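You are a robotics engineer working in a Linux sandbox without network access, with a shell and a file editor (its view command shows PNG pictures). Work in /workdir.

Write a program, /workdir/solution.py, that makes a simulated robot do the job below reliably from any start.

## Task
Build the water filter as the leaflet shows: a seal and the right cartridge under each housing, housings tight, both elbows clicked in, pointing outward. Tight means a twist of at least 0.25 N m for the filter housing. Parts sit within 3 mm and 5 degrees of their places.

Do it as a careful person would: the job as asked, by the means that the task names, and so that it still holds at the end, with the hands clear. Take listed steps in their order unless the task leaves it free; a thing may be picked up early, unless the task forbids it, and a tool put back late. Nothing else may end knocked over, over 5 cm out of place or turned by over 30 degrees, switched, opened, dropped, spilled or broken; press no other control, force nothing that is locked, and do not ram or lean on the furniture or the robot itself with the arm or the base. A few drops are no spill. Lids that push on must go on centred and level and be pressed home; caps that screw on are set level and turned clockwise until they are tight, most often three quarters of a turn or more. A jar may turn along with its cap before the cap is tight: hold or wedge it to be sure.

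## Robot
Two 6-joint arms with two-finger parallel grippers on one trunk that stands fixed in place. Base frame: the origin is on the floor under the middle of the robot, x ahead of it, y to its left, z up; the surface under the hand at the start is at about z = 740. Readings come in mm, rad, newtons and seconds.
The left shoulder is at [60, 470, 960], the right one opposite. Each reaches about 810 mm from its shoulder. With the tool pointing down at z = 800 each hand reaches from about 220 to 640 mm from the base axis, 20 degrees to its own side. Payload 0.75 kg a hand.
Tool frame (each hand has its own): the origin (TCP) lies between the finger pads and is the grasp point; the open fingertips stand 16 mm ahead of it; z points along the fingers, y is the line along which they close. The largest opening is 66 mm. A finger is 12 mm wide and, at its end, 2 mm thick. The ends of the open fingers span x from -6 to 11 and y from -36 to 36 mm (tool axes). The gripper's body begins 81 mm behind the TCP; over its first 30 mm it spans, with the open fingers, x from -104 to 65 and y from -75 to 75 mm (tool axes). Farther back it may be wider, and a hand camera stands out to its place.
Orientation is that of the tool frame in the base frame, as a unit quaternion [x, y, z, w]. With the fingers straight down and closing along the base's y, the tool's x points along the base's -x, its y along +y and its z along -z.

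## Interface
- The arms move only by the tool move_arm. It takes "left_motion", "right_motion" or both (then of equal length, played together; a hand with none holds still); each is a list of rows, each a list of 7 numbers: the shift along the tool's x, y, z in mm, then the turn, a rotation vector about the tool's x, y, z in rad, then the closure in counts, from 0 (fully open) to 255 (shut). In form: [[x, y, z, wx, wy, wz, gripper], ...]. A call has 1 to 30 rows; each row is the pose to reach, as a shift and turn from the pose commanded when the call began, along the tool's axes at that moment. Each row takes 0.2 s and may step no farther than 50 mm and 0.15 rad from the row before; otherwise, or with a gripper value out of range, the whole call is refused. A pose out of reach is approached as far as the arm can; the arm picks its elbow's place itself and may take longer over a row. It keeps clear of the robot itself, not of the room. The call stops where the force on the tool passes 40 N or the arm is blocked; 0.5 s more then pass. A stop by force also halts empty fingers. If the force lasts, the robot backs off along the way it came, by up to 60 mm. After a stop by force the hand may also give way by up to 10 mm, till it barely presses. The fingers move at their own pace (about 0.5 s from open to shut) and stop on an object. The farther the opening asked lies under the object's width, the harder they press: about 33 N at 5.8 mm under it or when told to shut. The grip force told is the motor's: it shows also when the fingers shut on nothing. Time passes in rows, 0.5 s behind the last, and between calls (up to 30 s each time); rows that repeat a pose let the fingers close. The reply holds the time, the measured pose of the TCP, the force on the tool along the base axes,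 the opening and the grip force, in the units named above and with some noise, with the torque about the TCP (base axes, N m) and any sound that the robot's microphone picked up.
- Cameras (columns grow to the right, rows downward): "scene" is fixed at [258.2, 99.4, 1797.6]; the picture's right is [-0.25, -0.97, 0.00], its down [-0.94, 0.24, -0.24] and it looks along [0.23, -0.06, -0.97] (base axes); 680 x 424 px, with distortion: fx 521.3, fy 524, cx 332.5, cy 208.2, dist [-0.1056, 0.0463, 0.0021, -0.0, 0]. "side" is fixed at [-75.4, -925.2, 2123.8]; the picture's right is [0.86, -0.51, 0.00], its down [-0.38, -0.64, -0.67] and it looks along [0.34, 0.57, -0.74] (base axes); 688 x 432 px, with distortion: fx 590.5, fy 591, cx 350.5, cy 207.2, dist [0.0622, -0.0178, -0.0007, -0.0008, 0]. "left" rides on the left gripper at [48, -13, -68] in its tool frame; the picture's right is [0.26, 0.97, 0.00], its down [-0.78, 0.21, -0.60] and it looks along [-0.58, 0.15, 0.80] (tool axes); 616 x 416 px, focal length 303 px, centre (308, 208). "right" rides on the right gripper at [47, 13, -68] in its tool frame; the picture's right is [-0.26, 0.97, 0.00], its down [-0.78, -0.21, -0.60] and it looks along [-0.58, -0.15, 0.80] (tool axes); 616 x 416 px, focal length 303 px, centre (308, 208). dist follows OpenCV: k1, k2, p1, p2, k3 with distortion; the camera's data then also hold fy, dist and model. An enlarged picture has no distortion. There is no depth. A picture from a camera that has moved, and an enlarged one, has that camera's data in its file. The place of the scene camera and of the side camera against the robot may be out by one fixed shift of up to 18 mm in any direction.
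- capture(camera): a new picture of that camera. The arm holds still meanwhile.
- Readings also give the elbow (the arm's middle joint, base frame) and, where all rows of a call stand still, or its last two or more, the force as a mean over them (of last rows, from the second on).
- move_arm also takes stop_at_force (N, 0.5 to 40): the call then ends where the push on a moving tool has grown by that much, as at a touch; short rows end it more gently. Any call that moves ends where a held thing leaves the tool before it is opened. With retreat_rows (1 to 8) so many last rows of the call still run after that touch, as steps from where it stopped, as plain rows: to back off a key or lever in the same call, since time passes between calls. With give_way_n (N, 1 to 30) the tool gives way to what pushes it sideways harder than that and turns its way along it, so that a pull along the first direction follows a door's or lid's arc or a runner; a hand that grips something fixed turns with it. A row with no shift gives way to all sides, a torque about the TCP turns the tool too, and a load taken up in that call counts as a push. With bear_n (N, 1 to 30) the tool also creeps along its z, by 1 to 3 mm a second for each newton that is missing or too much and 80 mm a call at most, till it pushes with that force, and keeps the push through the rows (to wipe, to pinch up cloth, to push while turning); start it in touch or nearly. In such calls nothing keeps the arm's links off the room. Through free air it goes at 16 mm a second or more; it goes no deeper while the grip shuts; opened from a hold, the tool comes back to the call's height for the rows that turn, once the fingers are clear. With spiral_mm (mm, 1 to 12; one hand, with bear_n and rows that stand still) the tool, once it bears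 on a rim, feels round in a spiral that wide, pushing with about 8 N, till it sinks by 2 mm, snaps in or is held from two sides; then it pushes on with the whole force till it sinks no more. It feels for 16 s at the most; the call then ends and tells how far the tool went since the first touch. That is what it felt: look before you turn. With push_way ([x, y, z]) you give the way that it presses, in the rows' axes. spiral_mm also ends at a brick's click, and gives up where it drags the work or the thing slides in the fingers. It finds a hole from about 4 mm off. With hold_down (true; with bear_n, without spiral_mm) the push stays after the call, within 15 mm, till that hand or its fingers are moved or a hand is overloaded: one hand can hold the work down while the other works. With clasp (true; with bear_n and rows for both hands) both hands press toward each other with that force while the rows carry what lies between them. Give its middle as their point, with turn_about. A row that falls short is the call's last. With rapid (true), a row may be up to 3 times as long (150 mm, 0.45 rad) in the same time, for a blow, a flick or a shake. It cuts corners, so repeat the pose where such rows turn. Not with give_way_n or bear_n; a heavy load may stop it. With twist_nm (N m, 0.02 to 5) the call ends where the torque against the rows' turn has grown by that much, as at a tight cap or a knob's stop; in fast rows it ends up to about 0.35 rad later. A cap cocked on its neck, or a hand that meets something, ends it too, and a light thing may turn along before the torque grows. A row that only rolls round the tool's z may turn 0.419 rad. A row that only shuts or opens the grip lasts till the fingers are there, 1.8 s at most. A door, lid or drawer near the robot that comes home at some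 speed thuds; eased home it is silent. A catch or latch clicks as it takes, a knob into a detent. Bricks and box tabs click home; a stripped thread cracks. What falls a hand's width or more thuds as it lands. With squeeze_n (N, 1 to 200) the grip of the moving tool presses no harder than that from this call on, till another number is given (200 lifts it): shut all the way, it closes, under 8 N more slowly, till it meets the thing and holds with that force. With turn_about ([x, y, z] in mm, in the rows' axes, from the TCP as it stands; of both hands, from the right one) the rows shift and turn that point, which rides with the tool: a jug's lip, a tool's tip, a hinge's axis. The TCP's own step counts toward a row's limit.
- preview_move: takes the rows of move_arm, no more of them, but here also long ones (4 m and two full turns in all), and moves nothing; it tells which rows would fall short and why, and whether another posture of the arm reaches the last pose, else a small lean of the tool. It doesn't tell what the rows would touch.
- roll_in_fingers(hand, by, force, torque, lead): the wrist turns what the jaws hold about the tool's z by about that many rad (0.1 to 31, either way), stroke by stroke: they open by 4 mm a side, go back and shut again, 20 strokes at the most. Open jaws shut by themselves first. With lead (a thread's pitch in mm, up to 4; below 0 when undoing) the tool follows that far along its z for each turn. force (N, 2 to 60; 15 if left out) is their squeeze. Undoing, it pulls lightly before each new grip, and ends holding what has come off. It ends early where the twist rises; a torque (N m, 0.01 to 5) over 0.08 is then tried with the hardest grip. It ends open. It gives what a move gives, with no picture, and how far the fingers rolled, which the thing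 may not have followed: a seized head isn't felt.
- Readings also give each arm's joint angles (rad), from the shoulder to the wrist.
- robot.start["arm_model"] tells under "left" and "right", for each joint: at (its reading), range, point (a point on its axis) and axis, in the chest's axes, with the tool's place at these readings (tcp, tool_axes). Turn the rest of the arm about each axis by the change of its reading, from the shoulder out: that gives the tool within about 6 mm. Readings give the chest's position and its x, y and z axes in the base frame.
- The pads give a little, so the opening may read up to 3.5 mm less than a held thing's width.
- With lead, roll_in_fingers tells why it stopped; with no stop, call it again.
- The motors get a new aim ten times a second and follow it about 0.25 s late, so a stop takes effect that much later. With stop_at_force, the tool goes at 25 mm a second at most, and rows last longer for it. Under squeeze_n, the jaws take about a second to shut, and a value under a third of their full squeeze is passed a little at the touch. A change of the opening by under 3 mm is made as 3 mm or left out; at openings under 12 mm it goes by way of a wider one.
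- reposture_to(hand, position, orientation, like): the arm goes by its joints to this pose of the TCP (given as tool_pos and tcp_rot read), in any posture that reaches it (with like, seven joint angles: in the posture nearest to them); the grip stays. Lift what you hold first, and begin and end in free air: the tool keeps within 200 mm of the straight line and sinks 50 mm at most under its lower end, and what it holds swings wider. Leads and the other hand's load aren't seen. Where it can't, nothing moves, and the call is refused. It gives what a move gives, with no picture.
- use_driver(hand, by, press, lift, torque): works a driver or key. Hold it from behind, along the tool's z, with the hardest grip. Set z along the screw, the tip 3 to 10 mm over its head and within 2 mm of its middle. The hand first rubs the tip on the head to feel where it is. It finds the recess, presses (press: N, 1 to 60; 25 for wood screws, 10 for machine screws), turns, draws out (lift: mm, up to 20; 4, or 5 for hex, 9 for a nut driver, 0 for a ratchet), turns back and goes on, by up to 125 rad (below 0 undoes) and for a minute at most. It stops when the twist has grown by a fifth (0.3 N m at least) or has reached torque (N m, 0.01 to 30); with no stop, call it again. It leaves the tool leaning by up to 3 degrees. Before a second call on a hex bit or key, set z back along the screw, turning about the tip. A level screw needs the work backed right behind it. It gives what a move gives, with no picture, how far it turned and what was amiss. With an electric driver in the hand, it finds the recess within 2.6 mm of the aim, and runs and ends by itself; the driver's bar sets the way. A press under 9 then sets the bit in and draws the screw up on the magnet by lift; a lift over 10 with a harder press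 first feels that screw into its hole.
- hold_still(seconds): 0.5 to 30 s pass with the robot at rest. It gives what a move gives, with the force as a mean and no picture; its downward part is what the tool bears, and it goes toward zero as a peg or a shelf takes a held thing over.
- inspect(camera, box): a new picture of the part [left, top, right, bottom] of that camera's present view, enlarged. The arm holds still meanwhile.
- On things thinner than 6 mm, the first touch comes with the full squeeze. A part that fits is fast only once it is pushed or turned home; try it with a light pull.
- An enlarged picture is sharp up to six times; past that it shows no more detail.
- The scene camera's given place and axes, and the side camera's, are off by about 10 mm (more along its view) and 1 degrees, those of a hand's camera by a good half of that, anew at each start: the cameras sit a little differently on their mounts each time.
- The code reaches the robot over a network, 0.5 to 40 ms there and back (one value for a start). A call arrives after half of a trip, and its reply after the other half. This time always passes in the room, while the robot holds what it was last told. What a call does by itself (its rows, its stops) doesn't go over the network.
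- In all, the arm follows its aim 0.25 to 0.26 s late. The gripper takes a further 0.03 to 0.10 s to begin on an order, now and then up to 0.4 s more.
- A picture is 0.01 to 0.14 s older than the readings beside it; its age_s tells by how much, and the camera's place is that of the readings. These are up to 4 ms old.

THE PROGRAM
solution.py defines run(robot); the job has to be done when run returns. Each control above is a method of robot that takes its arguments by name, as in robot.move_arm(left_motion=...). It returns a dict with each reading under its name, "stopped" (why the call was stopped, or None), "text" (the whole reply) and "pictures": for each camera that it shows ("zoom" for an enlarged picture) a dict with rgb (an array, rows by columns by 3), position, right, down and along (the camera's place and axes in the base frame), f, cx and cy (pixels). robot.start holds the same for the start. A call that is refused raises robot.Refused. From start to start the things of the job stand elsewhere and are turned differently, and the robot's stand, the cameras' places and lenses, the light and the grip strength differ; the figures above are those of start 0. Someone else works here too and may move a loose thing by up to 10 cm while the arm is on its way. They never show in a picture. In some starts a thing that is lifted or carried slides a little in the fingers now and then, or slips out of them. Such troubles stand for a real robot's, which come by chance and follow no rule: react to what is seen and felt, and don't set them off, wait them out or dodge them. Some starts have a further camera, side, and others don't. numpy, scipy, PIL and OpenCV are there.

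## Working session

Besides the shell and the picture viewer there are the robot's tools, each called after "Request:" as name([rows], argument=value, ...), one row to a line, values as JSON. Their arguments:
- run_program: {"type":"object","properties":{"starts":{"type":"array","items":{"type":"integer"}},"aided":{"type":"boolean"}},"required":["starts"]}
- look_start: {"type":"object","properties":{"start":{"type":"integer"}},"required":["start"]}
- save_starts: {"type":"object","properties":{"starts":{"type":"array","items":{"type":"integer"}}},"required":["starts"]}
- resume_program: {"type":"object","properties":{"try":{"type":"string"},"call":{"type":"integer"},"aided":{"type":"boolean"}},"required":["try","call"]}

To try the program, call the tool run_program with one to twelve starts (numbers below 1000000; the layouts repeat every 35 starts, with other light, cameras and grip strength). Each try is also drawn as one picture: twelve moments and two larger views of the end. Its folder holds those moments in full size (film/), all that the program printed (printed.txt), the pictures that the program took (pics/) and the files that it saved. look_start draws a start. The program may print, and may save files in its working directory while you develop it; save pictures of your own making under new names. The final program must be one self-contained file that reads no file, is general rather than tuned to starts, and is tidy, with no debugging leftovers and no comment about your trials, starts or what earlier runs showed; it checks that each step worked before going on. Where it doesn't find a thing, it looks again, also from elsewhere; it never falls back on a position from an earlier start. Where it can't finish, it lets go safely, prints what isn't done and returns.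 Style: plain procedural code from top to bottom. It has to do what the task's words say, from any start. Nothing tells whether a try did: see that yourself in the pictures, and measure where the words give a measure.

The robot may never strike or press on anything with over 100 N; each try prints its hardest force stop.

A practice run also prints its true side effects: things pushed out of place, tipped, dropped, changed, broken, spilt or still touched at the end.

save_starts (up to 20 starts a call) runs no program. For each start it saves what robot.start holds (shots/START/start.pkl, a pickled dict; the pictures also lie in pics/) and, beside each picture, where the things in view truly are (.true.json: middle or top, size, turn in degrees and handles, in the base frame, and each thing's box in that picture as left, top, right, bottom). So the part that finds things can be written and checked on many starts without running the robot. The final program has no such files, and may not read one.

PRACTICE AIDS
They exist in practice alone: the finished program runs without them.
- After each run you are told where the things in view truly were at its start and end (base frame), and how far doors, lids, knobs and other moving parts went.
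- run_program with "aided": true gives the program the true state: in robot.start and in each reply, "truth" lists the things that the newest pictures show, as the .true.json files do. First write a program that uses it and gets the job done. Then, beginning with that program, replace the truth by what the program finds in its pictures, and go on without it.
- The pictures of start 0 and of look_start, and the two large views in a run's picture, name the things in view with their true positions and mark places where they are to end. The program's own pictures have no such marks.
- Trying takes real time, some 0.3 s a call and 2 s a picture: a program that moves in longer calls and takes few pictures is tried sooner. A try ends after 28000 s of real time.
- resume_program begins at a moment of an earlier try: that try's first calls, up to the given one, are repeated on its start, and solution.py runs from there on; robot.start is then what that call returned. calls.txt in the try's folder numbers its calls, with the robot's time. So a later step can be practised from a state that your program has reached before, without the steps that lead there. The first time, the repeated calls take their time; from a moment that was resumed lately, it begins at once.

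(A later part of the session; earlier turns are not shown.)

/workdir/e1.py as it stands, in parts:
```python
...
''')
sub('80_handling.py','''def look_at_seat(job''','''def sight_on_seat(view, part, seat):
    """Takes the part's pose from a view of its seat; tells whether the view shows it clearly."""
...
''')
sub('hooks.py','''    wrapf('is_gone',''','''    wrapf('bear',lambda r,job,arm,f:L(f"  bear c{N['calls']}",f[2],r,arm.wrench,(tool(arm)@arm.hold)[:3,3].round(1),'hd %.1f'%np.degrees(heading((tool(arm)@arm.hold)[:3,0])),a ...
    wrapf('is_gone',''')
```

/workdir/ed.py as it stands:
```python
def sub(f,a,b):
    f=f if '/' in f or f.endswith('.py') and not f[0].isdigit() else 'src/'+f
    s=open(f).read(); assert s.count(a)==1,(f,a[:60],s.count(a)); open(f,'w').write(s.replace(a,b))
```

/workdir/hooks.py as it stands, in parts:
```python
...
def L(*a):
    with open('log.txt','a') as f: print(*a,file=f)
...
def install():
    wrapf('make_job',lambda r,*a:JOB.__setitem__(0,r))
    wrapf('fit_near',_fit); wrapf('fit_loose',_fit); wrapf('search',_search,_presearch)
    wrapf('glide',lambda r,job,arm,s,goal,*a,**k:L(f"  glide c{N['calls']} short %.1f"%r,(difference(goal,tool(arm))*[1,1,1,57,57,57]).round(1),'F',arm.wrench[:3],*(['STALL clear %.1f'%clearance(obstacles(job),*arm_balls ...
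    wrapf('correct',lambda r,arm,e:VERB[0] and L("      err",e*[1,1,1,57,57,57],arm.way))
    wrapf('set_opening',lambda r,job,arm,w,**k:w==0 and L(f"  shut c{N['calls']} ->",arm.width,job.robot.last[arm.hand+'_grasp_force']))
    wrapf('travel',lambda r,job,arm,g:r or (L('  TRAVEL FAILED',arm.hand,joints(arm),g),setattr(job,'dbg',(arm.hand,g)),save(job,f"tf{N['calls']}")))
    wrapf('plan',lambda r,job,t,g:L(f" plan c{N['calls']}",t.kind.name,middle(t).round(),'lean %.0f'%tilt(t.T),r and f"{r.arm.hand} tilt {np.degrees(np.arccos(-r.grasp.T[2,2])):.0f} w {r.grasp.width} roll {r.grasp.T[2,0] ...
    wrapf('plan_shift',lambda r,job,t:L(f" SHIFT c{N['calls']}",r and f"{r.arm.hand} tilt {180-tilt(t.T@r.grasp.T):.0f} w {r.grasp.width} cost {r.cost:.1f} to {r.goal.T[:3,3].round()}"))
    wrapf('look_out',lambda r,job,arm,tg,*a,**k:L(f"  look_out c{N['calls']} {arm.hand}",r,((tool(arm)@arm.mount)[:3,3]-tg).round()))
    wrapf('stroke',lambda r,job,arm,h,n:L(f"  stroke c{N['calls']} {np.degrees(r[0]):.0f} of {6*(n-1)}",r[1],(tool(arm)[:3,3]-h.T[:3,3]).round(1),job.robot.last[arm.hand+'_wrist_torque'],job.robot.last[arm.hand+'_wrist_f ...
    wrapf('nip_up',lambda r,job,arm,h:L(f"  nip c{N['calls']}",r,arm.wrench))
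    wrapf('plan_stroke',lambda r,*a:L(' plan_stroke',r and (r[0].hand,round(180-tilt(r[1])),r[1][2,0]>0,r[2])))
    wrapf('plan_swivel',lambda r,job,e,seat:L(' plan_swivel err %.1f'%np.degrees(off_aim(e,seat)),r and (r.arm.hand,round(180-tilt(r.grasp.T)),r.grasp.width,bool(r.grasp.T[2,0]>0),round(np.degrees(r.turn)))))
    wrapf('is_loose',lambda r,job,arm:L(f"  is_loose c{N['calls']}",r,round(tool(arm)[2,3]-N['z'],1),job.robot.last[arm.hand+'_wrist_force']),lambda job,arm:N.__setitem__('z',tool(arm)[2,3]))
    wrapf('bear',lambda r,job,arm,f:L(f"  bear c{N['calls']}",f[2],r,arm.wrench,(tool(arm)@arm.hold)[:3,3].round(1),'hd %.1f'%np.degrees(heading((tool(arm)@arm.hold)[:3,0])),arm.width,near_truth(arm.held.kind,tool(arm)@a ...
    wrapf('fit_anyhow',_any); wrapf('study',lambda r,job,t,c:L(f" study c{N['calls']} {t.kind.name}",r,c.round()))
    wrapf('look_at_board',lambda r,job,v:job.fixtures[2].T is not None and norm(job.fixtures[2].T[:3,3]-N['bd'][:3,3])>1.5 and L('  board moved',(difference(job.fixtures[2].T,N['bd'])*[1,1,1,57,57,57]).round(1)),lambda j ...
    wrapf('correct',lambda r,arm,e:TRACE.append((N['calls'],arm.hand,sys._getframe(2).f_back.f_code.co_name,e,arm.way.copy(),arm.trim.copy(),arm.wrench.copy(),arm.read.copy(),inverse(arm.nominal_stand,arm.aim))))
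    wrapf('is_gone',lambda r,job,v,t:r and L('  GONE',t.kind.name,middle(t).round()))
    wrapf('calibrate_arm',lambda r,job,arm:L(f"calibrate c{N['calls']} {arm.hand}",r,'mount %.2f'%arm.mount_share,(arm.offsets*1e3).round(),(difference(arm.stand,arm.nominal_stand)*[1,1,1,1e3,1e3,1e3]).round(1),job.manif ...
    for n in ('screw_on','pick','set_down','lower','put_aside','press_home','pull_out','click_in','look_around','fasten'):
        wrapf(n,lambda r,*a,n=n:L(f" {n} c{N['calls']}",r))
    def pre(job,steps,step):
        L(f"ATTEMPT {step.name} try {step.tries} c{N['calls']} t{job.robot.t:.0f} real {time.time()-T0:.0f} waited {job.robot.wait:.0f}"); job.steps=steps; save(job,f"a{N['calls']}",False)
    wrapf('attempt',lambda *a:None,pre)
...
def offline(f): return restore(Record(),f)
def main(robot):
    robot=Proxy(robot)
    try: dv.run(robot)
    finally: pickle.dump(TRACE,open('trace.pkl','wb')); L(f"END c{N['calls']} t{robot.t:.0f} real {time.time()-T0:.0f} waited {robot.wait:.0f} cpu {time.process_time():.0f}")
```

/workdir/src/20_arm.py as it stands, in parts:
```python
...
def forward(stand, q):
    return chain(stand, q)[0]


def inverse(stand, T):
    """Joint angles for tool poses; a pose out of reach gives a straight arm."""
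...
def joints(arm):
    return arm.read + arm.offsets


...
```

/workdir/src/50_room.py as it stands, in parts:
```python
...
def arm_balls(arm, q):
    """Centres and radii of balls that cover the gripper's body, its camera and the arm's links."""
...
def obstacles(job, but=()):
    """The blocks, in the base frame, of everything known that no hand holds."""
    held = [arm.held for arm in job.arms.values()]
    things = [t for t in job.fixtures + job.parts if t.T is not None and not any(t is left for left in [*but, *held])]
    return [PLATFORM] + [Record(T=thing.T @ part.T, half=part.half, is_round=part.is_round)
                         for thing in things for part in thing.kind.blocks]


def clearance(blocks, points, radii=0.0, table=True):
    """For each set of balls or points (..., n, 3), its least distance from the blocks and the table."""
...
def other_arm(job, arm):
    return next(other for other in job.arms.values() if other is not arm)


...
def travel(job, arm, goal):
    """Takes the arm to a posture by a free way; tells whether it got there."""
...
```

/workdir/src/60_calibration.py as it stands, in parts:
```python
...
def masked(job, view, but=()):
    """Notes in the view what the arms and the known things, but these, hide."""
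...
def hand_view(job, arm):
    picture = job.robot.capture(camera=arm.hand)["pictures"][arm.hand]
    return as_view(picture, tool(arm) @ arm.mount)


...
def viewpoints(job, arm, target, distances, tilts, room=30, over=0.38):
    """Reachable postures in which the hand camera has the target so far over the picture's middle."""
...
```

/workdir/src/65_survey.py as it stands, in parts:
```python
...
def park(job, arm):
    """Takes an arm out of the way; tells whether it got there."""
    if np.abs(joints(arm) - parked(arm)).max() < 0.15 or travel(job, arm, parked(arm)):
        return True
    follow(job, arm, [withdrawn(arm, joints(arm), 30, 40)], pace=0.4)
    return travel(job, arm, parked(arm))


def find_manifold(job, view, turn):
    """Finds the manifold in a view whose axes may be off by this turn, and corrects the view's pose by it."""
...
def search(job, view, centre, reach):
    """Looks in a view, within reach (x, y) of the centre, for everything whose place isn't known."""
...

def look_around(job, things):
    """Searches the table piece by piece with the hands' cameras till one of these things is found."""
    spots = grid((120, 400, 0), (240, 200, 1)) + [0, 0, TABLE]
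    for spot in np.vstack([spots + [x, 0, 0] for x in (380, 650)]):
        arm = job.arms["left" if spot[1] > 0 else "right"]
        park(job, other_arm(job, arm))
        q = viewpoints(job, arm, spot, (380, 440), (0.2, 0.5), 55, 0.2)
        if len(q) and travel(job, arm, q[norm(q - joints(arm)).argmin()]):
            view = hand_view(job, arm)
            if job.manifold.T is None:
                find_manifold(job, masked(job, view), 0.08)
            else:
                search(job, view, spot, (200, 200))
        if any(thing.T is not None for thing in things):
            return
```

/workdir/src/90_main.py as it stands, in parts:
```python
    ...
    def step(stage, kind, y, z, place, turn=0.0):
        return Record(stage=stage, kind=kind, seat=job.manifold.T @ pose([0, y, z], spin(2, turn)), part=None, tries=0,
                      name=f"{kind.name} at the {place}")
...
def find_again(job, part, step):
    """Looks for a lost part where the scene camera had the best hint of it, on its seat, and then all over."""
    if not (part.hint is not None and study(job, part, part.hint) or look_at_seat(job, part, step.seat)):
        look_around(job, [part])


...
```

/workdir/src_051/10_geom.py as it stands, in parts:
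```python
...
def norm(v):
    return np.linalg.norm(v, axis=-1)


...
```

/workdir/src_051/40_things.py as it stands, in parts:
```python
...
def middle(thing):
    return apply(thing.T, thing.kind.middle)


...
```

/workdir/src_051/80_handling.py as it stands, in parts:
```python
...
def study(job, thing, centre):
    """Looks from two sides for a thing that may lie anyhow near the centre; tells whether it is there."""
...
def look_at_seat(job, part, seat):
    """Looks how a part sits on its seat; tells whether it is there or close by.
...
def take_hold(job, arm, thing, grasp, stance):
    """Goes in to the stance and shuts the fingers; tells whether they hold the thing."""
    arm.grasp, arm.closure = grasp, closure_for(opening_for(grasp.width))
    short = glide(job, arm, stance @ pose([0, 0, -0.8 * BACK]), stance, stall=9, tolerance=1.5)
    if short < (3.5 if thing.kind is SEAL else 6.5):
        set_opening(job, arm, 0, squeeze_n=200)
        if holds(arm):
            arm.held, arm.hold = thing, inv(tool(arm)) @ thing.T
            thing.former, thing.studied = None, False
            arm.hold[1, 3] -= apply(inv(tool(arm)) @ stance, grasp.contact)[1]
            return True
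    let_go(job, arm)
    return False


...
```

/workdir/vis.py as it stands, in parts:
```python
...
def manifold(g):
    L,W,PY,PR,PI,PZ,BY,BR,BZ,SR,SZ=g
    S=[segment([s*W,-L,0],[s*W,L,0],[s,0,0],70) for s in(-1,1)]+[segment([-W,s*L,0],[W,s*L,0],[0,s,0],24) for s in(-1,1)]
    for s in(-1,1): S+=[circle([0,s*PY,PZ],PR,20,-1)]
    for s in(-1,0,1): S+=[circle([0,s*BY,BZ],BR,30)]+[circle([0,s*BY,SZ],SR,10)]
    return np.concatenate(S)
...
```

View /workdir/v/m.jpg

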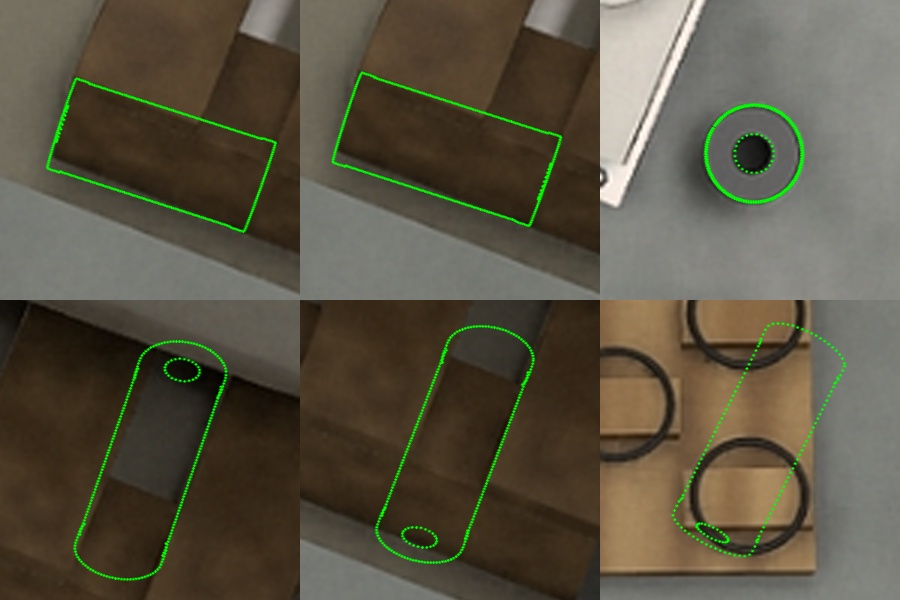

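```bash
cd /workdir; python - <<'EOF'
from ed import sub
s=open('src/65_survey.py').read()
a=s.index('def look_around(')
s=s[:a]+'''def look_around(job):
    """Yields views of the table by the hands' cameras, piece by piece, each with the spot that it is aimed at."""
    for x, y in product((420, 650), (0, 200, 400, -200, -400)):
        spot, arm = np.array([x, y, TABLE]), job.arms["left" if y > 0 else "right"]
        park(job, other_arm(job, arm))
        q = viewpoints(job, arm, spot, (380, 440), (0.2, 0.5), 55, 0.2)
        if len(q) and travel(job, arm, q[norm(q - joints(arm)).argmin()]):
            yield masked(job, hand_view(job, arm)), spot
'''
open('src/65_survey.py','w').write(s)
sub('90_main.py','''    if not (part.hint is not None and study(job, part, part.hint) or look_at_seat(job, part, step.seat)):
        look_around(job, [part])
''','''    if part.hint is not None and study(job, part, part.hint) or look_at_seat(job, part, step.seat):
        return
    for view, spot in look_around(job):
        search(job, view, spot, (200, 200))
        if part.T is not None and study(job, part, middle(part)):
            return
''')
sub('90_main.py','''    if job.manifold.T is None:
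        look_around(job, [job.manifold])
    if job.manifold.T is None:
        return False
''','''    if job.scene is None and not any(find_manifold(job, close, 0.08) for close, _ in look_around(job)):
        return False
''')
sub('80_handling.py','''    """Goes in to the stance and shuts the fingers; tells whether they hold the thing."""
''','''    """Goes in to the stance, if it has room there, and shuts the fingers; tells whether they hold the thing."""
    if clearance(obstacles(job, [thing]), *arm_balls(arm, inverse(arm.stand, stance))) < 0:
        return False
''')
s=open('hooks.py').read().replace("'click_in','look_around','fasten'","'click_in','take_hold','fasten'")
open('hooks.py','w').write(s)
EOF
cat > solution.py <<'EOF'
import sys,os; sys.path.insert(0,'/workdir')
import hooks, dv
hooks.install()
real=dv.find_manifold
def blind(job,view,turn):
    if turn<0.05: return False
    r=real(job,view,turn); hooks.L('hand find',r,r and job.manifold.T[:3,3].round()); return r
scan=dv.scan
def blind_scan(view,kind,centre,reach,*a,**k):
    if reach[1]>300 and kind.name in ('carbon cartridge','red elbow'): return []
    return scan(view,kind,centre,reach,*a,**k)
if os.getcwd().endswith(('1009','start20')): dv.find_manifold=blind
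if os.getcwd().endswith(('1003','1006')): dv.scan=blind_scan
def run(robot): hooks.main(robot)
EOF
python - <<'EOF'
from hooks import *
job=offline('runs/052_start1003/state_a218.pkl')
for x, y in product((420, 650), (0, 200, 400, -200, -400)):
    spot, arm = np.array([x, y, TABLE]), job.arms["left" if y > 0 else "right"]
    q = viewpoints(job, arm, spot, (380, 440), (0.2, 0.5), 55, 0.2); print(x,y,len(q), len(q) and forward(arm.stand,q)[:,2,3].min())
EOF
```

```text
420 0 68 932.4026488575238
420 200 92 933.093315585144
420 400 88 933.093315585144
420 -200 92 932.4026488575237
420 -400 87 932.4026488575237
650 0 20 932.4026488575237
650 200 50 933.093315585144
650 400 65 933.093315585144
650 -200 52 932.4026488575237
650 -400 68 932.4026488575237
```

Request:
run_program(starts=[1003,1006,1009,20])

```text
start 1003: the program ran to its end; ended at 1760 s after 1025 calls; force stops 0; side effects: none; picture: runs/053_start1003/film.png
truly, at the start (base frame, mm): seal ring middle [529.0, -228.0, 760.0], turned -67.0 degrees; sediment cartridge middle [457.0, 461.0, 791.0], turned 68.0 degrees; seal ring middle [564.0, -310.0, 760.0], turned -67.0 degrees; carbon cartridge middle [439.0, 192.0, 791.0], turned -161.0 degrees; seal ring middle [605.0, -244.0, 760.0], turned -67.0 degrees; softener cartridge middle [422.0, 282.0, 791.0], turned -58.0 degrees; filter housing middle [655.0, 172.0, 769.0], turned 99.0 degrees; filter housing middle [633.0, 307.0, 811.0], turned -101.0 degrees; filter housing middle [625.0, 447.0, 811.0], turned -106.0 degrees; red elbow middle [740.0, -443.0, 749.0], turned -162.0 degrees; blue elbow middle [705.0, -359.0, 755.0], turned 18.0 degrees
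truly, at the end (base frame, mm): seal ring middle [530.0, 134.0, 782.0], turned 8.0 degrees; seal ring middle [530.0, -35.0, 782.0], turned -30.0 degrees; carbon cartridge middle [530.0, 49.0, 843.0], turned -148.0 degrees; seal ring middle [530.0, 50.0, 782.0], turned 4.0 degrees; softener cartridge middle [529.0, -36.0, 843.0], turned -23.0 degrees; filter housing middle [530.0, 50.0, 855.0], turned -154.0 degrees; filter housing middle [530.0, -35.0, 855.0], turned -159.0 degrees; filter housing middle [530.0, 135.0, 855.0], turned -152.0 degrees; red elbow middle [530.0, 206.0, 789.0], turned -91.0 degrees; blue elbow middle [530.0, -106.0, 789.0], turned -90.0 degrees
The filter is built.

start 1006: the program ran to its end; ended at 1683 s after 918 calls; force stops 0; side effects: none; picture: runs/053_start1006/film.png
truly, at the start (base frame, mm): seal ring middle [544.0, -304.0, 760.0], turned -87.0 degrees; sediment cartridge middle [402.0, 292.0, 791.0], turned 99.0 degrees; seal ring middle [549.0, -394.0, 760.0], turned -87.0 degrees; carbon cartridge middle [521.0, 178.0, 791.0], turned 87.0 degrees; seal ring middle [610.0, -346.0, 760.0], turned -87.0 degrees; softener cartridge middle [490.0, 246.0, 791.0], turned -83.0 degrees; filter housing middle [640.0, 158.0, 769.0], turned 75.0 degrees; filter housing middle [688.0, 249.0, 811.0], turned -88.0 degrees; filter housing middle [601.0, 344.0, 769.0], turned -151.0 degrees; red elbow middle [344.0, -495.0, 749.0], turned -84.0 degrees; blue elbow middle [451.0, -490.0, 749.0], turned -118.0 degrees; parts board middle [582.0, -379.0, 750.0], turned -87.0 degrees
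truly, at the end (base frame, mm): seal ring middle [480.0, 34.0, 782.0], turned -13.0 degrees; sediment cartridge middle [480.0, 35.0, 843.0], turned 117.0 degrees; seal ring middle [480.0, -135.0, 782.0], turned -48.0 degrees; carbon cartridge middle [479.0, -51.0, 843.0], turned 118.0 degrees; seal ring middle [480.0, -49.0, 782.0], turned -30.0 degrees; softener cartridge middle [481.0, -135.0, 843.0], turned 179.0 degrees; filter housing middle [480.0, -135.0, 855.0], turned -160.0 degrees; filter housing middle [480.0, -50.0, 855.0], turned -106.0 degrees; filter housing middle [480.0, 35.0, 855.0], turned 78.0 degrees; red elbow middle [480.0, 106.0, 789.0], turned -92.0 degrees; blue elbow middle [480.0, -206.0, 789.0], turned -89.0 degrees
The filter is built.

start 1009: the program crashed; ended at 1299 s after 667 calls; force stops 0; side effects: none; picture: runs/053_start1009/film.png
truly, at the start (base frame, mm): seal ring middle [493.0, -150.0, 760.0], turned -90.0 degrees; sediment cartridge middle [399.0, 467.0, 791.0], turned -37.0 degrees; seal ring middle [492.0, -240.0, 760.0], turned -90.0 degrees; carbon cartridge middle [355.0, 356.0, 791.0], turned -166.0 degrees; seal ring middle [556.0, -196.0, 760.0], turned -90.0 degrees; softener cartridge middle [541.0, 458.0, 791.0], turned -87.0 degrees; filter housing middle [596.0, 118.0, 769.0], turned 127.0 degrees; filter housing middle [578.0, 339.0, 769.0], turned 124.0 degrees; filter housing middle [673.0, 385.0, 811.0], turned -128.0 degrees; red elbow middle [468.0, -380.0, 749.0], turned -39.0 degrees; blue elbow middle [676.0, -326.0, 749.0], turned 85.0 degrees; parts board middle [525.0, -228.0, 750.0], turned -90.0 degrees
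truly, at the end (base frame, mm): seal ring middle [481.0, 185.0, 782.0], turned -25.0 degrees; sediment cartridge middle [480.0, 185.0, 843.0], turned -72.0 degrees; seal ring middle [480.0, 14.0, 782.0], turned -22.0 degrees; carbon cartridge middle [480.0, 100.0, 843.0], turned 167.0 degrees; seal ring middle [481.0, 100.0, 782.0], turned 3.0 degrees; softener cartridge middle [481.0, 14.0, 843.0], turned -105.0 degrees; filter housing middle [480.0, 15.0, 855.0], turned 156.0 degrees; filter housing middle [480.0, 100.0, 855.0], turned -174.0 degrees; filter housing middle [480.0, 185.0, 855.0], turned -150.0 degrees; red elbow middle [468.0, -380.0, 749.0], turned -39.0 degrees; blue elbow middle [676.0, -326.0, 749.0], turned 85.0 degrees; parts board middle [525.0, -228.0, 750.0], turned -90.0 degrees
Traceback (most recent call last):
  File "solution.py", line 14, in run
    def run(robot): hooks.main(robot)
                    ~~~~~~~~~~^^^^^^^
  File "/workdir/hooks.py", line 112, in main
    try: dv.run(robot)
         ~~~~~~^^^^^^^
  File "/workdir/src/90_main.py", line 142, in run
    attempt(job, steps, step)
    ~~~~~~~^^^^^^^^^^^^^^^^^^
  File "/workdir/hooks.py", line 35, in g
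    r=f(*a,**k); after(r,*a,**k); return r
  File "/workdir/src/90_main.py", line 100, in attempt
    if carry(job, part, leg):
       ~~~~~^^^^^^^^^^^^^^^^
  File "/workdir/src/90_main.py", line 41, in carry
    if not pick(job, part, leg):
           ~~~~^^^^^^^^^^^^^^^^
  File "/workdir/hooks.py", line 35, in g
    r=f(*a,**k); after(r,*a,**k); return r
  File "/workdir/src/80_handling.py", line 270, in pick
    if not look_at(job, arm, thing):
           ~~~~~~~^^^^^^^^^^^^^^^^^
  File "/workdir/src/80_handling.py", line 58, in look_at
    T = laid_flat(kind, T, job.fixtures)
  File "/workdir/src/40_things.py", line 123, in laid_flat
    flat = pose(np.r_[centre[:2], ground(fixtures, centre[None])], spin(2, turn)) @ rest
                                  ~~~~~~^^^^^^^^^^^^^^^^^^^^^^^^
  File "/workdir/src/40_things.py", line 132, in ground
    T = fixture.T @ part.T
        ~~~~~~~~~~^~~~~~~~
ValueError: matmul: Input operand 0 does not have enough dimensions (has 0, gufunc core with signature (n?,k),(k,m?)->(n?,m?) requires 1)

start 20: the program ran to its end; ended at 2154 s after 1348 calls; force stops 0; side effects: none; picture: runs/053_start20/film.png
truly, at the start (base frame, mm): seal ring middle [435.0, -289.0, 760.0], turned -88.0 degrees; sediment cartridge middle [420.0, 416.0, 791.0], turned -104.0 degrees; seal ring middle [438.0, -379.0, 760.0], turned -88.0 degrees; carbon cartridge middle [371.0, 174.0, 791.0], turned -14.0 degrees; seal ring middle [500.0, -332.0, 760.0], turned -88.0 degrees; softener cartridge middle [343.0, 237.0, 791.0], turned -93.0 degrees; filter housing middle [594.0, 188.0, 769.0], turned -166.0 degrees; filter housing middle [567.0, 274.0, 769.0], turned 3.0 degrees; filter housing middle [646.0, 390.0, 769.0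], turned 121.0 degrees; red elbow middle [397.0, -467.0, 753.0], turned 150.0 degrees; blue elbow middle [735.0, -387.0, 749.0], turned -150.0 degrees; parts board middle [471.0, -365.0, 750.0], turned -88.0 degrees
truly, at the end (base frame, mm): seal ring middle [480.0, 85.0, 782.0], turned 11.0 degrees; sediment cartridge middle [479.0, 84.0, 843.0], turned -136.0 degrees; seal ring middle [480.0, -85.0, 782.0], turned -103.0 degrees; carbon cartridge middle [480.0, -1.0, 843.0], turned 6.0 degrees; seal ring middle [480.0, 0.0, 782.0], turned -89.0 degrees; softener cartridge middle [480.0, -86.0, 843.0], turned -32.0 degrees; filter housing middle [480.0, 85.0, 855.0], turned 72.0 degrees; filter housing middle [480.0, -85.0, 855.0], turned -39.0 degrees; filter housing middle [480.0, 0.0, 855.0], turned 175.0 degrees; red elbow middle [480.0, 156.0, 789.0], turned -91.0 degrees; blue elbow middle [480.0, -156.0, 789.0], turned -89.0 degrees
The filter is built.
```

```bash
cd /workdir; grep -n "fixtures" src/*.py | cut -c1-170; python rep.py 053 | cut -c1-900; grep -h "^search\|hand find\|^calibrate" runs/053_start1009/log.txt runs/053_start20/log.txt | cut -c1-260
```

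```text
src/40_things.py:117:def laid_flat(kind, T, fixtures):
src/40_things.py:123:    flat = pose(np.r_[centre[:2], ground(fixtures, centre[None])], spin(2, turn)) @ rest
src/40_things.py:127:def ground(fixtures, points):
src/40_things.py:130:    for fixture in fixtures:
src/40_things.py:180:def scan(view, kind, centre, reach, fixtures=(), count=8):
src/40_things.py:189:    spots[:, 2] = ground(fixtures, spots)
src/50_room.py:64:    things = [t for t in job.fixtures + job.parts if t.T is not None and not any(t is left for left in [*but, *held])]
src/60_calibration.py:13:    for thing in job.parts + [f for f in job.fixtures if f.kind is LEAFLET]:
src/60_calibration.py:86:        for thing in job.fixtures[1:] + job.parts:
src/65_survey.py:16:    job.fixtures = [job.manifold, make_thing(LEAFLET), make_thing(BOARD)]
src/65_survey.py:53:    for thing in job.fixtures[1:] + job.parts:
src/65_survey.py:56:            supports = [f for f in job.fixtures if f.T is not None and kind in PARTS]
src/65_survey.py:90:    for thing in job.fixtures[2:] + job.parts:
src/80_handling.py:44:    board = job.fixtures[2]
src/80_handling.py:58:        T = laid_flat(kind, T, job.fixtures)
053_start20 |seal-inl@51 fit1:0.15 study57 PICK57 |seal-inl2@64 GONE board [ 470. -343. 740.] GONE seal [479. 83. 783.] |seal-mid@95 fit6:0.10 study101 PICK101 |seal-mid2@108 GONE seal [479. -2. 783.] |seal-out@139 fit11:0.16 study145 PICK145 GONE board [ 472. -343. 740.] |seal-out2@152 GONE board [ 472. -343. 740.] GONE seal [479. -87. 782.] |soft-out@183 GONE softener cartridge [480. -87. 844.] |carb-mid@231 PICK233 |carb-mid2@240 |sedi-inl@280 |hous-out@322 via PICK325 |hous-out2@333 PICK335 |hous-out3@342 via fit32:0.42 study369 |hous-out4@376 n0.82 |hous-mid@484 PICK486 |hous-mid2@493 n0.72 |hous-inl@608 n0.67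 n0.69 |redE-inl@731 study735 via GONE red elbow [306. 62. 749.] |redE-inl2@767 PICK769 |redE-inl3@776 LOWER807 LOWER832 LOWER853 LOWER876 LOWER899 SET_DOWN900 SET_DOWN902 SET_DOWN902 SET_DOWN902 SET_DOWN902 SET_DOWN902 SET_DOWN902 SET_DOWN902 SET_DOWN902 SET_DOWN902 SET_DOWN90
053_start1003 MISSING:carbon cartridge,red elbow MISSING:carbon cartridge,red elbow |seal-inl@45 via MISSING:carbon cartridge,red elbow |seal-inl2@75 MISSING:carbon cartridge,red elbow |seal-mid@107 MISSING:carbon cartridge,red elbow |seal-out@138 MISSING:carbon cartridge,red elbow |soft-out@169 MISSING:carbon cartridge,red elbow |carb-mid@208 fit16:0.04 fit17:0.14 fit18:0.15 fit19:0.27 study220! MISSING:red elbow fit20:0.52 study228! MISSING:red elbow study234 MISSING:red elbow |carb-mid2@241 MISSING:red elbow |sedi-inl@280 MISSING:red elbow |hous-out@326 NOPLAN study331 n0.96 MISSING:red elbow |hous-mid@435 n0.71 MISSING:red elbow |hous-inl@553 n0.73 MISSING:red elbow |redE-inl@651 fit46:0.00 study655! fit47:0.23 fit48:0.12 fit49:0.17 fit50:0.39 study667! MISSING:red elbow MISSING:red elbow MISSING:red elbow MISSING:red elbow MISSING:red elbow MISSING:red elbow MISSING:red elbow MISSIN
053_start1006 MISSING:carbon cartridge,red elbow MISSING:carbon cartridge,red elbow |seal-inl@41 MISSING:carbon cartridge,red elbow |seal-mid@71 MISSING:carbon cartridge,red elbow |seal-out@100 MISSING:carbon cartridge,red elbow |soft-out@129 MISSING:carbon cartridge,red elbow |carb-mid@176 fit14:0.09 fit15:0.15 fit16:0.21 fit17:0.41 study188! MISSING:red elbow study195 MISSING:red elbow |carb-mid2@200 GONE housing [642. 147. 769.] MISSING:red elbow |sedi-inl@244 MISSING:red elbow |hous-out@282 via fit27:0.19 study288 PICK288 MISSING:red elbow |hous-out2@293 via fit29:0.48 fit30:0.25 study326 MISSING:red elbow |hous-out3@331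 n0.94 MISSING:red elbow |hous-mid@428 n0.85 MISSING:red elbow |hous-inl@527 LOWER553 n0.71 MISSING:red elbow |redE-inl@651 fit49:0.38 study655! fit50:0.47 fit51:0.12 fit52:0.23 fit53:0.38 study668! MISSING:red elbow MISSING:red elbow MISSING:red elbow MISSING:red elb
053_start1009 MISSING:board MISSING:board |seal-inl@45 via fit1:0.29 study51 PICK51 MISSING:board |seal-inl2@56 via GONE seal [297. -90. 742.] MISSING:board |seal-inl3@84 PICK86 MISSING:board |seal-inl4@91 via fit6:0.23 study97 PICK97 MISSING:board |seal-mid@102 GONE seal [472. 108. 783.] MISSING:board |seal-out@131 fit11:0.34 study137 PICK137 MISSING:board |seal-out2@142 GONE seal [473. 22. 782.] MISSING:board |seal-inl5@171 MISSING:board |soft-out@203 GONE softener cartridge [473. 22. 844.] MISSING:board |carb-mid@243 GONE carbon cartridge [472. 107. 843.] MISSING:board |sedi-inl@286 MISSING:board |hous-out@323 PICK325 MISSING:board |hous-out2@330 n0.23 n0.73 MISSING:board |hous-mid@449 n0.20 n0.85 MISSING:board |hous-inl@562 n0.73 MISSING:board |redE-inl@665 via |END c667 t1299 real 1933 waited 1770 cpu 135
search1 c6 [('leaflet', ([698.0, 96.0, 810.0], 0.43)), ('board', None), ('housing', ([648.0, 394.0, 805.0], 0.7)), ('housing', ([558.0, 340.0, 768.0], 0.62)), ('housing', ([577.0, 134.0, 768.0], 0.57)), ('sediment cartridge', ([387.0, 470.0, 791.0], 0.58)), ('
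hand find True [482. 104. 780.]
calibrate c23 left True mount 1.00 [  -0.   -3.    3. -120.   66.   93.] [-0.  -0.   0.5 12.9  2.1  0. ] [479.8 121.6 780. ] 6
calibrate c39 right True mount 0.99 [ 15.  -1.   5. -13.   4.  -9.] [ 0.1  4.   0.3 -1.8 -1.7  0. ] [471.6 107.9 780. ] 6
search2 c45 [('board', None)]
search3 c56 [('board', None)]
search4 c84 [('board', None), ('seal', ([296.0, -71.0, 742.0], 0.56))]
search5 c91 [('board', None)]
search6 c102 [('board', None)]
search7 c131 [('board', None), ('seal', ([465.0, 117.0, 782.0], 0.57))]
search8 c142 [('board', None)]
search9 c171 [('board', None), ('seal', ([466.0, 36.0, 782.0], 0.62))]
search10 c203 [('board', None)]
search11 c243 [('board', None), ('softener cartridge', ([470.0, 33.0, 831.0], 0.71))]
search12 c286 [('board', None), ('carbon cartridge', ([469.0, 115.0, 831.0], 0.68))]
search13 c323 [('board', None)]
search14 c330 [('board', None)]
search15 c449 [('board', None)]
search16 c562 [('board', None)]
search17 c665 [('board', None)]
search1 c8 [('leaflet', ([726.0, 47.0, 810.0], 0.69)), ('board', ([457.0, -343.0, 740.0], 0.49)), ('housing', ([545.0, 285.0, 767.0], 0.72)), ('housing', ([584.0, 196.0, 769.0], 0.69)), ('housing', ([626.0, 392.0, 768.0], 0.69)), ('sediment cartridge', ([405.0
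hand find True [478.   8. 780.]
calibrate c25 left True mount 1.00 [ -2.  -6.  -6.  60.  26. -30.] [ 0.   0.  -0.7 -7.8  7.9  0. ] [468.6 -11.3 780. ] 6
calibrate c44 right True mount 1.00 [  6.   1.   1. -19.   2.  13.] [-0.3 -0.7  0.8 -2.2 -1.1  0. ] [478.8  -1.9 780. ] 6
search2 c95 [('board', ([459.0, -343.0, 740.0], 0.49)), ('seal', ([466.0, 98.0, 782.0], 0.68))]
search3 c139 [('seal', ([467.0, 15.0, 782.0], 0.66))]
search4 c152 [('board', ([459.0, -343.0, 740.0], 0.49))]
search5 c183 [('board', ([459.0, -343.0, 740.0], 0.49)), ('seal', ([467.0, -68.0, 782.0], 0.66))]
search6 c231 [('softener cartridge', ([467.0, -70.0, 831.0], 0.52))]
search7 c767 [('red elbow', ([296.0, 76.0, 748.0], 0.64))]
search8 c921 [('red elbow', ([298.0, 74.0, 748.0], 0.63))]
search9 c943 [('blue elbow', None)]
search10 c960 [('blue elbow', None)]
search11 c963 [('blue elbow', None)]
search12 c965 [('blue elbow', None)]
search13 c968 [('blue elbow', None)]
search14 c970 [('blue elbow', None)]
search15 c972 [('blue elbow', None)]
search16 c975 [('blue elbow', None)]
search17 c977 [('blue elbow', None)]
search18 c980 [('blue elbow', ([734.0, -382.0, 748.0], 0.32))]
search19 c1027 [('blue elbow', ([235.0, -219.0, 748.0], 0.57))]
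search20 c1072 [('red elbow', ([293.0, 254.0, 748.0], 0.64))]
```

```bash
cd /workdir; sed -n 135,210p src/70_grasps.py; cat src/20_arm.py
```

```text
    return sum((norm(grasp.T[:3, 3] - move.grasp.T[:3, 3]) < 12) * (abs(grasp.width - move.grasp.width) < 3)
               * (1.5 + 1.5 * (hand == move.arm.hand) + 1.5 * np.allclose(grasp.T, move.grasp.T))
               for move in thing.failed)


def pick_costs(job, thing, grasps, turns):
    """For each hand and grasp, the cost of taking the thing up from where it is."""
    own = np.array([[grasp.cost + setback(thing, hand, grasp) for grasp in grasps] for hand in job.arms])
    return own + grasp_costs(job, thing, grasps, above_table(thing), turns)


def cheapest_leg(job, grasps, costs, goals):
    """The leg for the least of the costs, which are given by goal, hand and grasp; or None."""
    if not np.isfinite(costs).any():
        return None
    k, h, g = np.unravel_index(costs.argmin(), costs.shape)
    return Record(arm=list(job.arms.values())[h], grasp=grasps[g], goal=goals[k], cost=costs.min())


def plan(job, thing, goal):
    """The first leg of the cheapest way to bring a thing to its goal, or None.

    A leg names the arm, the grasp and where the thing goes: the goal, or a stopover on the table.
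    """
    grasps = grasps_of(thing.kind)
    own = np.array([g.cost for g in grasps])
    free = spins(1 if thing.kind in ELBOWS else 36)
    first = pick_costs(job, thing, grasps, free)
    last = grasp_costs(job, thing, grasps, goal.T, spins(36), goal.stages[0], goal.turn_cost(36))
    stops = [table_goal(thing, T) for T in stopovers(job, thing)] if (first + last).min() > REGRASP + 2 else []
    rest = last[None]
    if stops:
        middles = np.array([grasp_costs(job, thing, grasps, stop.T, free[::2]) for stop in stops])
        onward = REGRASP + (middles + own + last).min((1, 2))
        onward = np.minimum(onward, REGRASP + (middles + own + (middles + onward[:, None, None]).min(0)).min((1, 2)))
        rest = np.concatenate([rest, middles + onward[:, None, None]])
    return cheapest_leg(job, grasps, first + rest, [goal] + stops)


def plan_shift(job, elbow):
    """A leg that moves an elbow that is hard to get at, just as it lies, to a free part of the table; or None."""
    grasps = elbow_grasps(5, np.linspace(-1.5, 1.5, 13), grid((0, 0.5, 0.4), (1, 0.25, 0.2)))
    first = pick_costs(job, elbow, grasps, spins(1))
    best = np.argsort(first.min(0))[:30]
    grasps = [grasps[k] for k in best]
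    as_it_lies = resting(elbow.T[:3, :3], elbow.kind.middle, middle(elbow)[2] - lowest(elbow), fan(8))
    stops = [table_goal(elbow, T) for T in stopovers(job, elbow, as_it_lies)]
    costs = np.array([first[:, best] + grasp_costs(job, elbow, grasps, stop.T, spins(1)) for stop in stops])
    return cheapest_leg(job, grasps, costs, stops)


def make_goal(T, stages, looks, slack, fixed=False, aimed=False):
    """Where a thing is to go, the heights over that pose by which it comes down, at how many of them it is
    measured, and how far over the pose it may stay.

    Unless fixed, it may be turned about its axis; if aimed, such a turn has to be made good later.
    """
    def turn_cost(count):
        turn = np.abs(wrap(fan(count)))
        return np.where(turn < 0.01, 0, np.inf if fixed else aimed * 1.5 * turn)
    return Record(T=T, stages=stages, looks=looks, slack=slack, turn_cost=turn_cost, final=looks > 0)


def table_goal(thing, T):
    return make_goal(shifted(T, 0.5 * UP), (35, -2), 0, 20, fixed=thing.kind in ELBOWS)


def best_stance(job, arm, thing, T, G, width, rise, turn_cost):
    """The best tool pose for the grasp G of a thing at pose T, turned about its axis; or None."""
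    poses = T @ spins(len(turn_cost)) @ G
    cost = stance_costs(job, arm, obstacles(job, [thing]), poses, width, rise) + turn_cost
    cost += 0.3 * np.abs(inverse(arm.stand, poses) - joints(arm)).max(1)
    return poses[cost.argmin()] if np.isfinite(cost.min()) else None


# ---------------------------------------------------------------- arm model

SIDE = {"left": -1.0, "right": 1.0}
UPPER, FORE, HAND, CRANK = 305.853, 300.0, 199.744, 0.19595
REACH = 601.5    # of the wrist; an elbow that gets straighter may next bend the wrong way
JOINT_LOW = np.array([-2.9, -1.7, 0.45, -2.9, 0.33, -2.9])
JOINT_HIGH = np.array([2.9, 1.205, 2.9, 2.9, 2.08, 2.9])
GIVE = np.array([5.0, 2.9, 2.9, 17.0, 10.0, 30.0]) * 1e-3    # rad per N m of the arm's own weight
YIELD = np.array([5.0, 7.0, 5.0, 17.0, 11.0, 30.0]) * 1e-3   # the same for a load on the tool
FRICTION = np.array([4.3, 2.0, 2.0, 2.0, 1.2, 4.0]) * 1e-3   # rad that a joint trails by
DRAG = 1.35e-3                                               # and so much more per N m that it bears
OPEN = 66.0
DOWN = np.diag([-1.0, 1.0, -1.0])


def chain(stand, q):
    """Tool pose, elbow, wrist centre and joint axes at the joint angles q; the stand is the shoulder's pose."""
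    s = -np.sign(stand[1, 3])
    waist = stand[:3, :3] @ spin(2, s * q[..., 0])
    elbow = stand[:3, 3] + UPPER * (waist @ spin(1, q[..., 1] + CRANK))[..., 2]
    forearm = waist @ spin(1, q[..., 1] + q[..., 2] - np.pi / 2)
    wrist = elbow + FORE * forearm[..., 0]
    rolled = forearm @ spin(0, s * q[..., 3])
    R = rolled @ spin(1, q[..., 4]) @ spin(0, s * q[..., 5]) @ spin(1, np.pi / 2)
    axes = np.stack([s * waist[..., 2], waist[..., 1], waist[..., 1], s * forearm[..., 0],
                     rolled[..., 1], s * R[..., 2]], -2)
    return pose(wrist + HAND * R[..., 2], R), elbow, wrist, axes


def forward(stand, q):
    return chain(stand, q)[0]


def inverse(stand, T):
    """Joint angles for tool poses; a pose out of reach gives a straight arm."""
    s, T = -np.sign(stand[1, 3]), inv(stand) @ T
    wrist = T[..., :3, 3] - HAND * T[..., :3, 2]
    bend = np.arccos(np.clip((norm(wrist) ** 2 - UPPER ** 2 - FORE ** 2) / (2 * UPPER * FORE), -1, 1))
    raised = np.arctan2(norm(wrist[..., :2]), wrist[..., 2])
    q2 = raised - np.arctan2(FORE * np.sin(bend), UPPER + FORE * np.cos(bend)) - CRANK
    q3 = bend + CRANK
    forearm = spin(2, heading(wrist)) @ spin(1, q2 + q3 - np.pi / 2)
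    M = np.swapaxes(forearm, -1, -2) @ T[..., :3, :3] @ spin(1, -np.pi / 2)
    return np.stack([s * heading(wrist), q2, q3, s * np.arctan2(M[..., 1, 0], -M[..., 2, 0]),
                     np.arccos(np.clip(M[..., 0, 0], -1, 1)), s * np.arctan2(M[..., 0, 1], M[..., 0, 2])], -1)


def slack(q):
    """How far the joints are from their nearest limit."""
    return np.minimum(q - JOINT_LOW, JOINT_HIGH - q).min(-1)


def drawn_in(stand, T):
    """The tool poses, drawn toward the shoulder where they would stretch the arm."""
    wrist = T[..., :3, 3] - HAND * T[..., :3, 2] - stand[:3, 3]
    return shifted(T, -unit(wrist) * np.maximum(norm(wrist) - REACH, 0)[..., None])


def jacobian(stand, q):
    T, elbow, wrist, axes = chain(stand, q)
    pivots = np.array([stand[:3, 3], stand[:3, 3], elbow, wrist, wrist, wrist])
    return np.vstack([np.cross(axes, T[:3, 3] - pivots).T, axes.T])


def weight_torque(stand, q):
    """Torque of the arm's own weight on each joint."""
    T, elbow, wrist, axes = chain(stand, q)
    base = stand[:3, 3]
    masses = [(1, base + 0.7 * (elbow - base), 0.8), (2, elbow + 0.35 * (wrist - elbow), 0.35),
              (3, elbow + 0.85 * (wrist - elbow), 0.45), (4, wrist + 47 * T[:3, 2], 0.15),
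              (5, apply(T, [-15, 0, -120]), 0.7)]
    pivots = [base, base, elbow, wrist, wrist, wrist]
    return np.array([axes[i] @ np.cross(sum(kg * (p - pivots[i]) for k, p, kg in masses if k >= i), -9.81e-3 * UP)
                     for i in range(6)])


def lead(stand, q, way):
    """By how much the order has to lead each joint that is to go this way (-1 to 1), for sag and friction."""
    torque = weight_torque(stand, q)
    return (FRICTION + DRAG * np.abs(torque)) * way - GIVE * torque


def tool_axes(tilt, azimuth, roll=0.0):
    """Fingers down, tilted toward the azimuth; without roll the camera is on the lower side."""
    return spin(2, azimuth) @ spin(1, -np.asarray(tilt)) @ DOWN @ spin(2, roll)


# ---------------------------------------------------------------- arm control

def read_arm(arm, reply):
    """Takes over a reply's readings; joint angles and tool pose are merged into one estimate."""
    q = np.array(reply[arm.hand + "_joint angles"])[[0, 1, 3, 4, 5, 6]]
    T = pose(reply[arm.hand + "_tool_pos"], Rotation.from_quat(reply[arm.hand + "_tcp_rot"]).as_matrix())
    weight = 1 / np.repeat([0.15, 0.0015], 3)
    A = np.vstack([jacobian(arm.nominal_stand, q) * weight[:, None], np.eye(6) / 0.0007])
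    b = np.r_[difference(T, forward(arm.nominal_stand, q)) * weight, np.zeros(6)]
    arm.read = q + np.linalg.lstsq(A, b, rcond=None)[0]
    arm.width = reply[arm.hand + "_gripper_width"]
    arm.wrench = np.r_[reply[arm.hand + "_wrist_force"], reply[arm.hand + "_wrist_torque"]]


def make_arm(hand, start):
    """Readings and orders go by the nominal stand; the true tool by the measured one and the joints' offsets."""
    stand = pose([60, -470 * SIDE[hand], 960])
    arm = Record(hand=hand, nominal_stand=stand, stand=stand, offsets=np.zeros(6), way=np.zeros(6), trim=np.zeros(6),
                 closure=0, held=None, hold=None, grasp=None)
    read_arm(arm, start)
    guess_aim(arm)
    return arm


def guess_aim(arm):
    """Takes the arm to be commanded to the pose that holds it where it is."""
    arm.aim = forward(arm.nominal_stand, arm.read + lead(arm.nominal_stand, arm.read, 0.7 * arm.way))
    arm.trim = np.zeros(6)


def joints(arm):
    return arm.read + arm.offsets


def shoulder(arm):
    return arm.stand[:3, 3]


def tool(arm):
    return forward(arm.stand, joints(arm))


def send(job, arm, aims, **options):
    """Plays commanded poses as rows; tells whether the call was refused, was stopped or fell short."""
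    aims = drawn_in(arm.nominal_stand, np.array(aims))
    rows = [[float(x) for x in untwist(inv(arm.aim) @ T)] + [arm.closure] for T in aims]
    try:
        reply = job.robot.move_arm(**{arm.hand + "_motion": rows}, **options)
    except job.robot.Refused:
        return True
    for each in job.arms.values():
        read_arm(each, reply)
    arm.aim, job.report = aims[-1], reply["text"]
    halted = bool(reply["stopped"]) or "out of reach" in reply["text"]
    if halted:
        arm.way = np.zeros(6)
        guess_aim(arm)
    return halted


def follow(job, arm, path, pace=1.0, rest=1, trend=np.zeros(6), **options):
    """Leads the joints through the path's postures, allowing for sag and friction.

    A joint with a clear trend is taken to go that way. Tells whether the move was halted.
    """
    before = joints(arm)
    orders = [before + wrap(inverse(arm.nominal_stand, arm.aim) - before)]
    for q in path:
        change = np.where(np.abs(trend) > 0.002, trend, q - before)
        arm.way = np.where(np.abs(change) > 0.0008, np.sign(change), arm.way)
        order = q - arm.offsets + lead(arm.stand, q, arm.way) + arm.trim
        probes = forward(arm.nominal_stand, np.linspace(orders[-1], order, 9))
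        steps = np.abs([difference(b, a) for a, b in zip(probes, probes[1:])])
        count = int(8 * max(norm(steps[:, :3]).max() / 44, norm(steps[:, 3:]).max() / 0.135) / pace) + 1
        orders += list(np.linspace(orders[-1], order, max(count, 1 + (len(path) == 1)) + 1)[1:])
        before = q
    aims = list(forward(arm.nominal_stand, np.array(orders[1:])))
    for k in range(0, len(aims), 28):
        last = k + 28 >= len(aims)
        if send(job, arm, aims[k:k + 28] + aims[-1:] * (rest * last), **options):
            return True
    return False


def run_length(spare):
    """How many of the values, from the first on, are above zero."""
    return int(np.argmin(np.r_[spare, -1] > 0))


def trace(job, arm, poses, *how):
    """Leads the tool through nearby poses, as far as the wrist need not flip over; tells whether it was halted."""
    path = inverse(arm.stand, np.array(poses))
    count = run_length(1.5 - np.abs(np.diff([joints(arm), *path], axis=0)).max(1))
    return count == 0 or follow(job, arm, path[:count], *how) or count < len(path)


def correct(arm, error):
    """Folds a share of the tool's error (shift and turn) into the arm's trim."""
    weight = np.repeat([1.0, 150.0], 3)
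    J = jacobian(arm.stand, joints(arm)) * weight[:, None]
    step = np.linalg.solve(J.T @ J + 15.0 ** 2 * np.eye(6), J.T @ (error * weight * np.repeat([0.4, 0.25], 3)))
    arm.trim = np.clip(arm.trim + step, -0.04, 0.04)


def glide(job, arm, start, goal, step=8.0, stall=5.0, tolerance=np.inf):
    """Goes the straight line from start to goal, step by step, and keeps the tool on it.

    It ends early where the tool is pushed back and stays behind by stall mm, or stays twice as far behind.
    It lingers at the goal till the tool is within the tolerance of the line. Returns how far it is short of the goal.
    """
    change = difference(goal, start)
    way, count = unit(change[:3]), int(np.ceil(norm(change[:3]) / step))
    trend = (inverse(arm.stand, goal) - inverse(arm.stand, start)) * 8 / norm(change[:3])
    behind = 0.0
    for k in range(count + 6):
        t = min(k / count, 1)
        T = moved(start, t * change)
        steady = np.abs(inverse(arm.stand, T) - joints(arm)) < 0.012 if k == 0 else (k <= count) | (np.arange(6) == 1)
        stopped = trace(job, arm, [T], 0.4, 0, trend * steady)
        error = difference(T, tool(arm))
        ahead = way @ error[:3]
        behind = 0.5 * behind + ahead * (k > 1)
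        there = t == 1 and ahead < 2.5 and norm(error[:3] - ahead * way) < tolerance
        if stopped or there or behind > stall * (1 if way @ arm.wrench[:3] < -5.5 else 2):
            break
        correct(arm, error)
    return way @ difference(goal, tool(arm))[:3]


def bear(job, arm, force):
    """Shifts the arm's aim so that the room pushes on the tool with this force; tells whether it was halted."""
    lack = np.r_[(force - arm.wrench[:3]) * 1e-3, -arm.wrench[3:]]
    order = inverse(arm.nominal_stand, arm.aim)
    orders = order - np.outer([0.25, 0.5, 0.75, 0.75, 0.75], YIELD * (jacobian(arm.stand, arm.read).T @ lack))
    return send(job, arm, forward(arm.nominal_stand, orders))


def ease(job, arm):
    """Takes the strain off an arm that presses on something."""
    follow(job, arm, [joints(arm)], 0.3)


def closure_for(width):
    return int(np.clip(round(255 * (1 - width / OPEN)), 0, 255))


def set_opening(job, arm, width, **options):
    """Moves the fingers to this opening while the arm stands still."""
    arm.closure = closure_for(width)
    send(job, arm, [arm.aim] * 3, **options)
```

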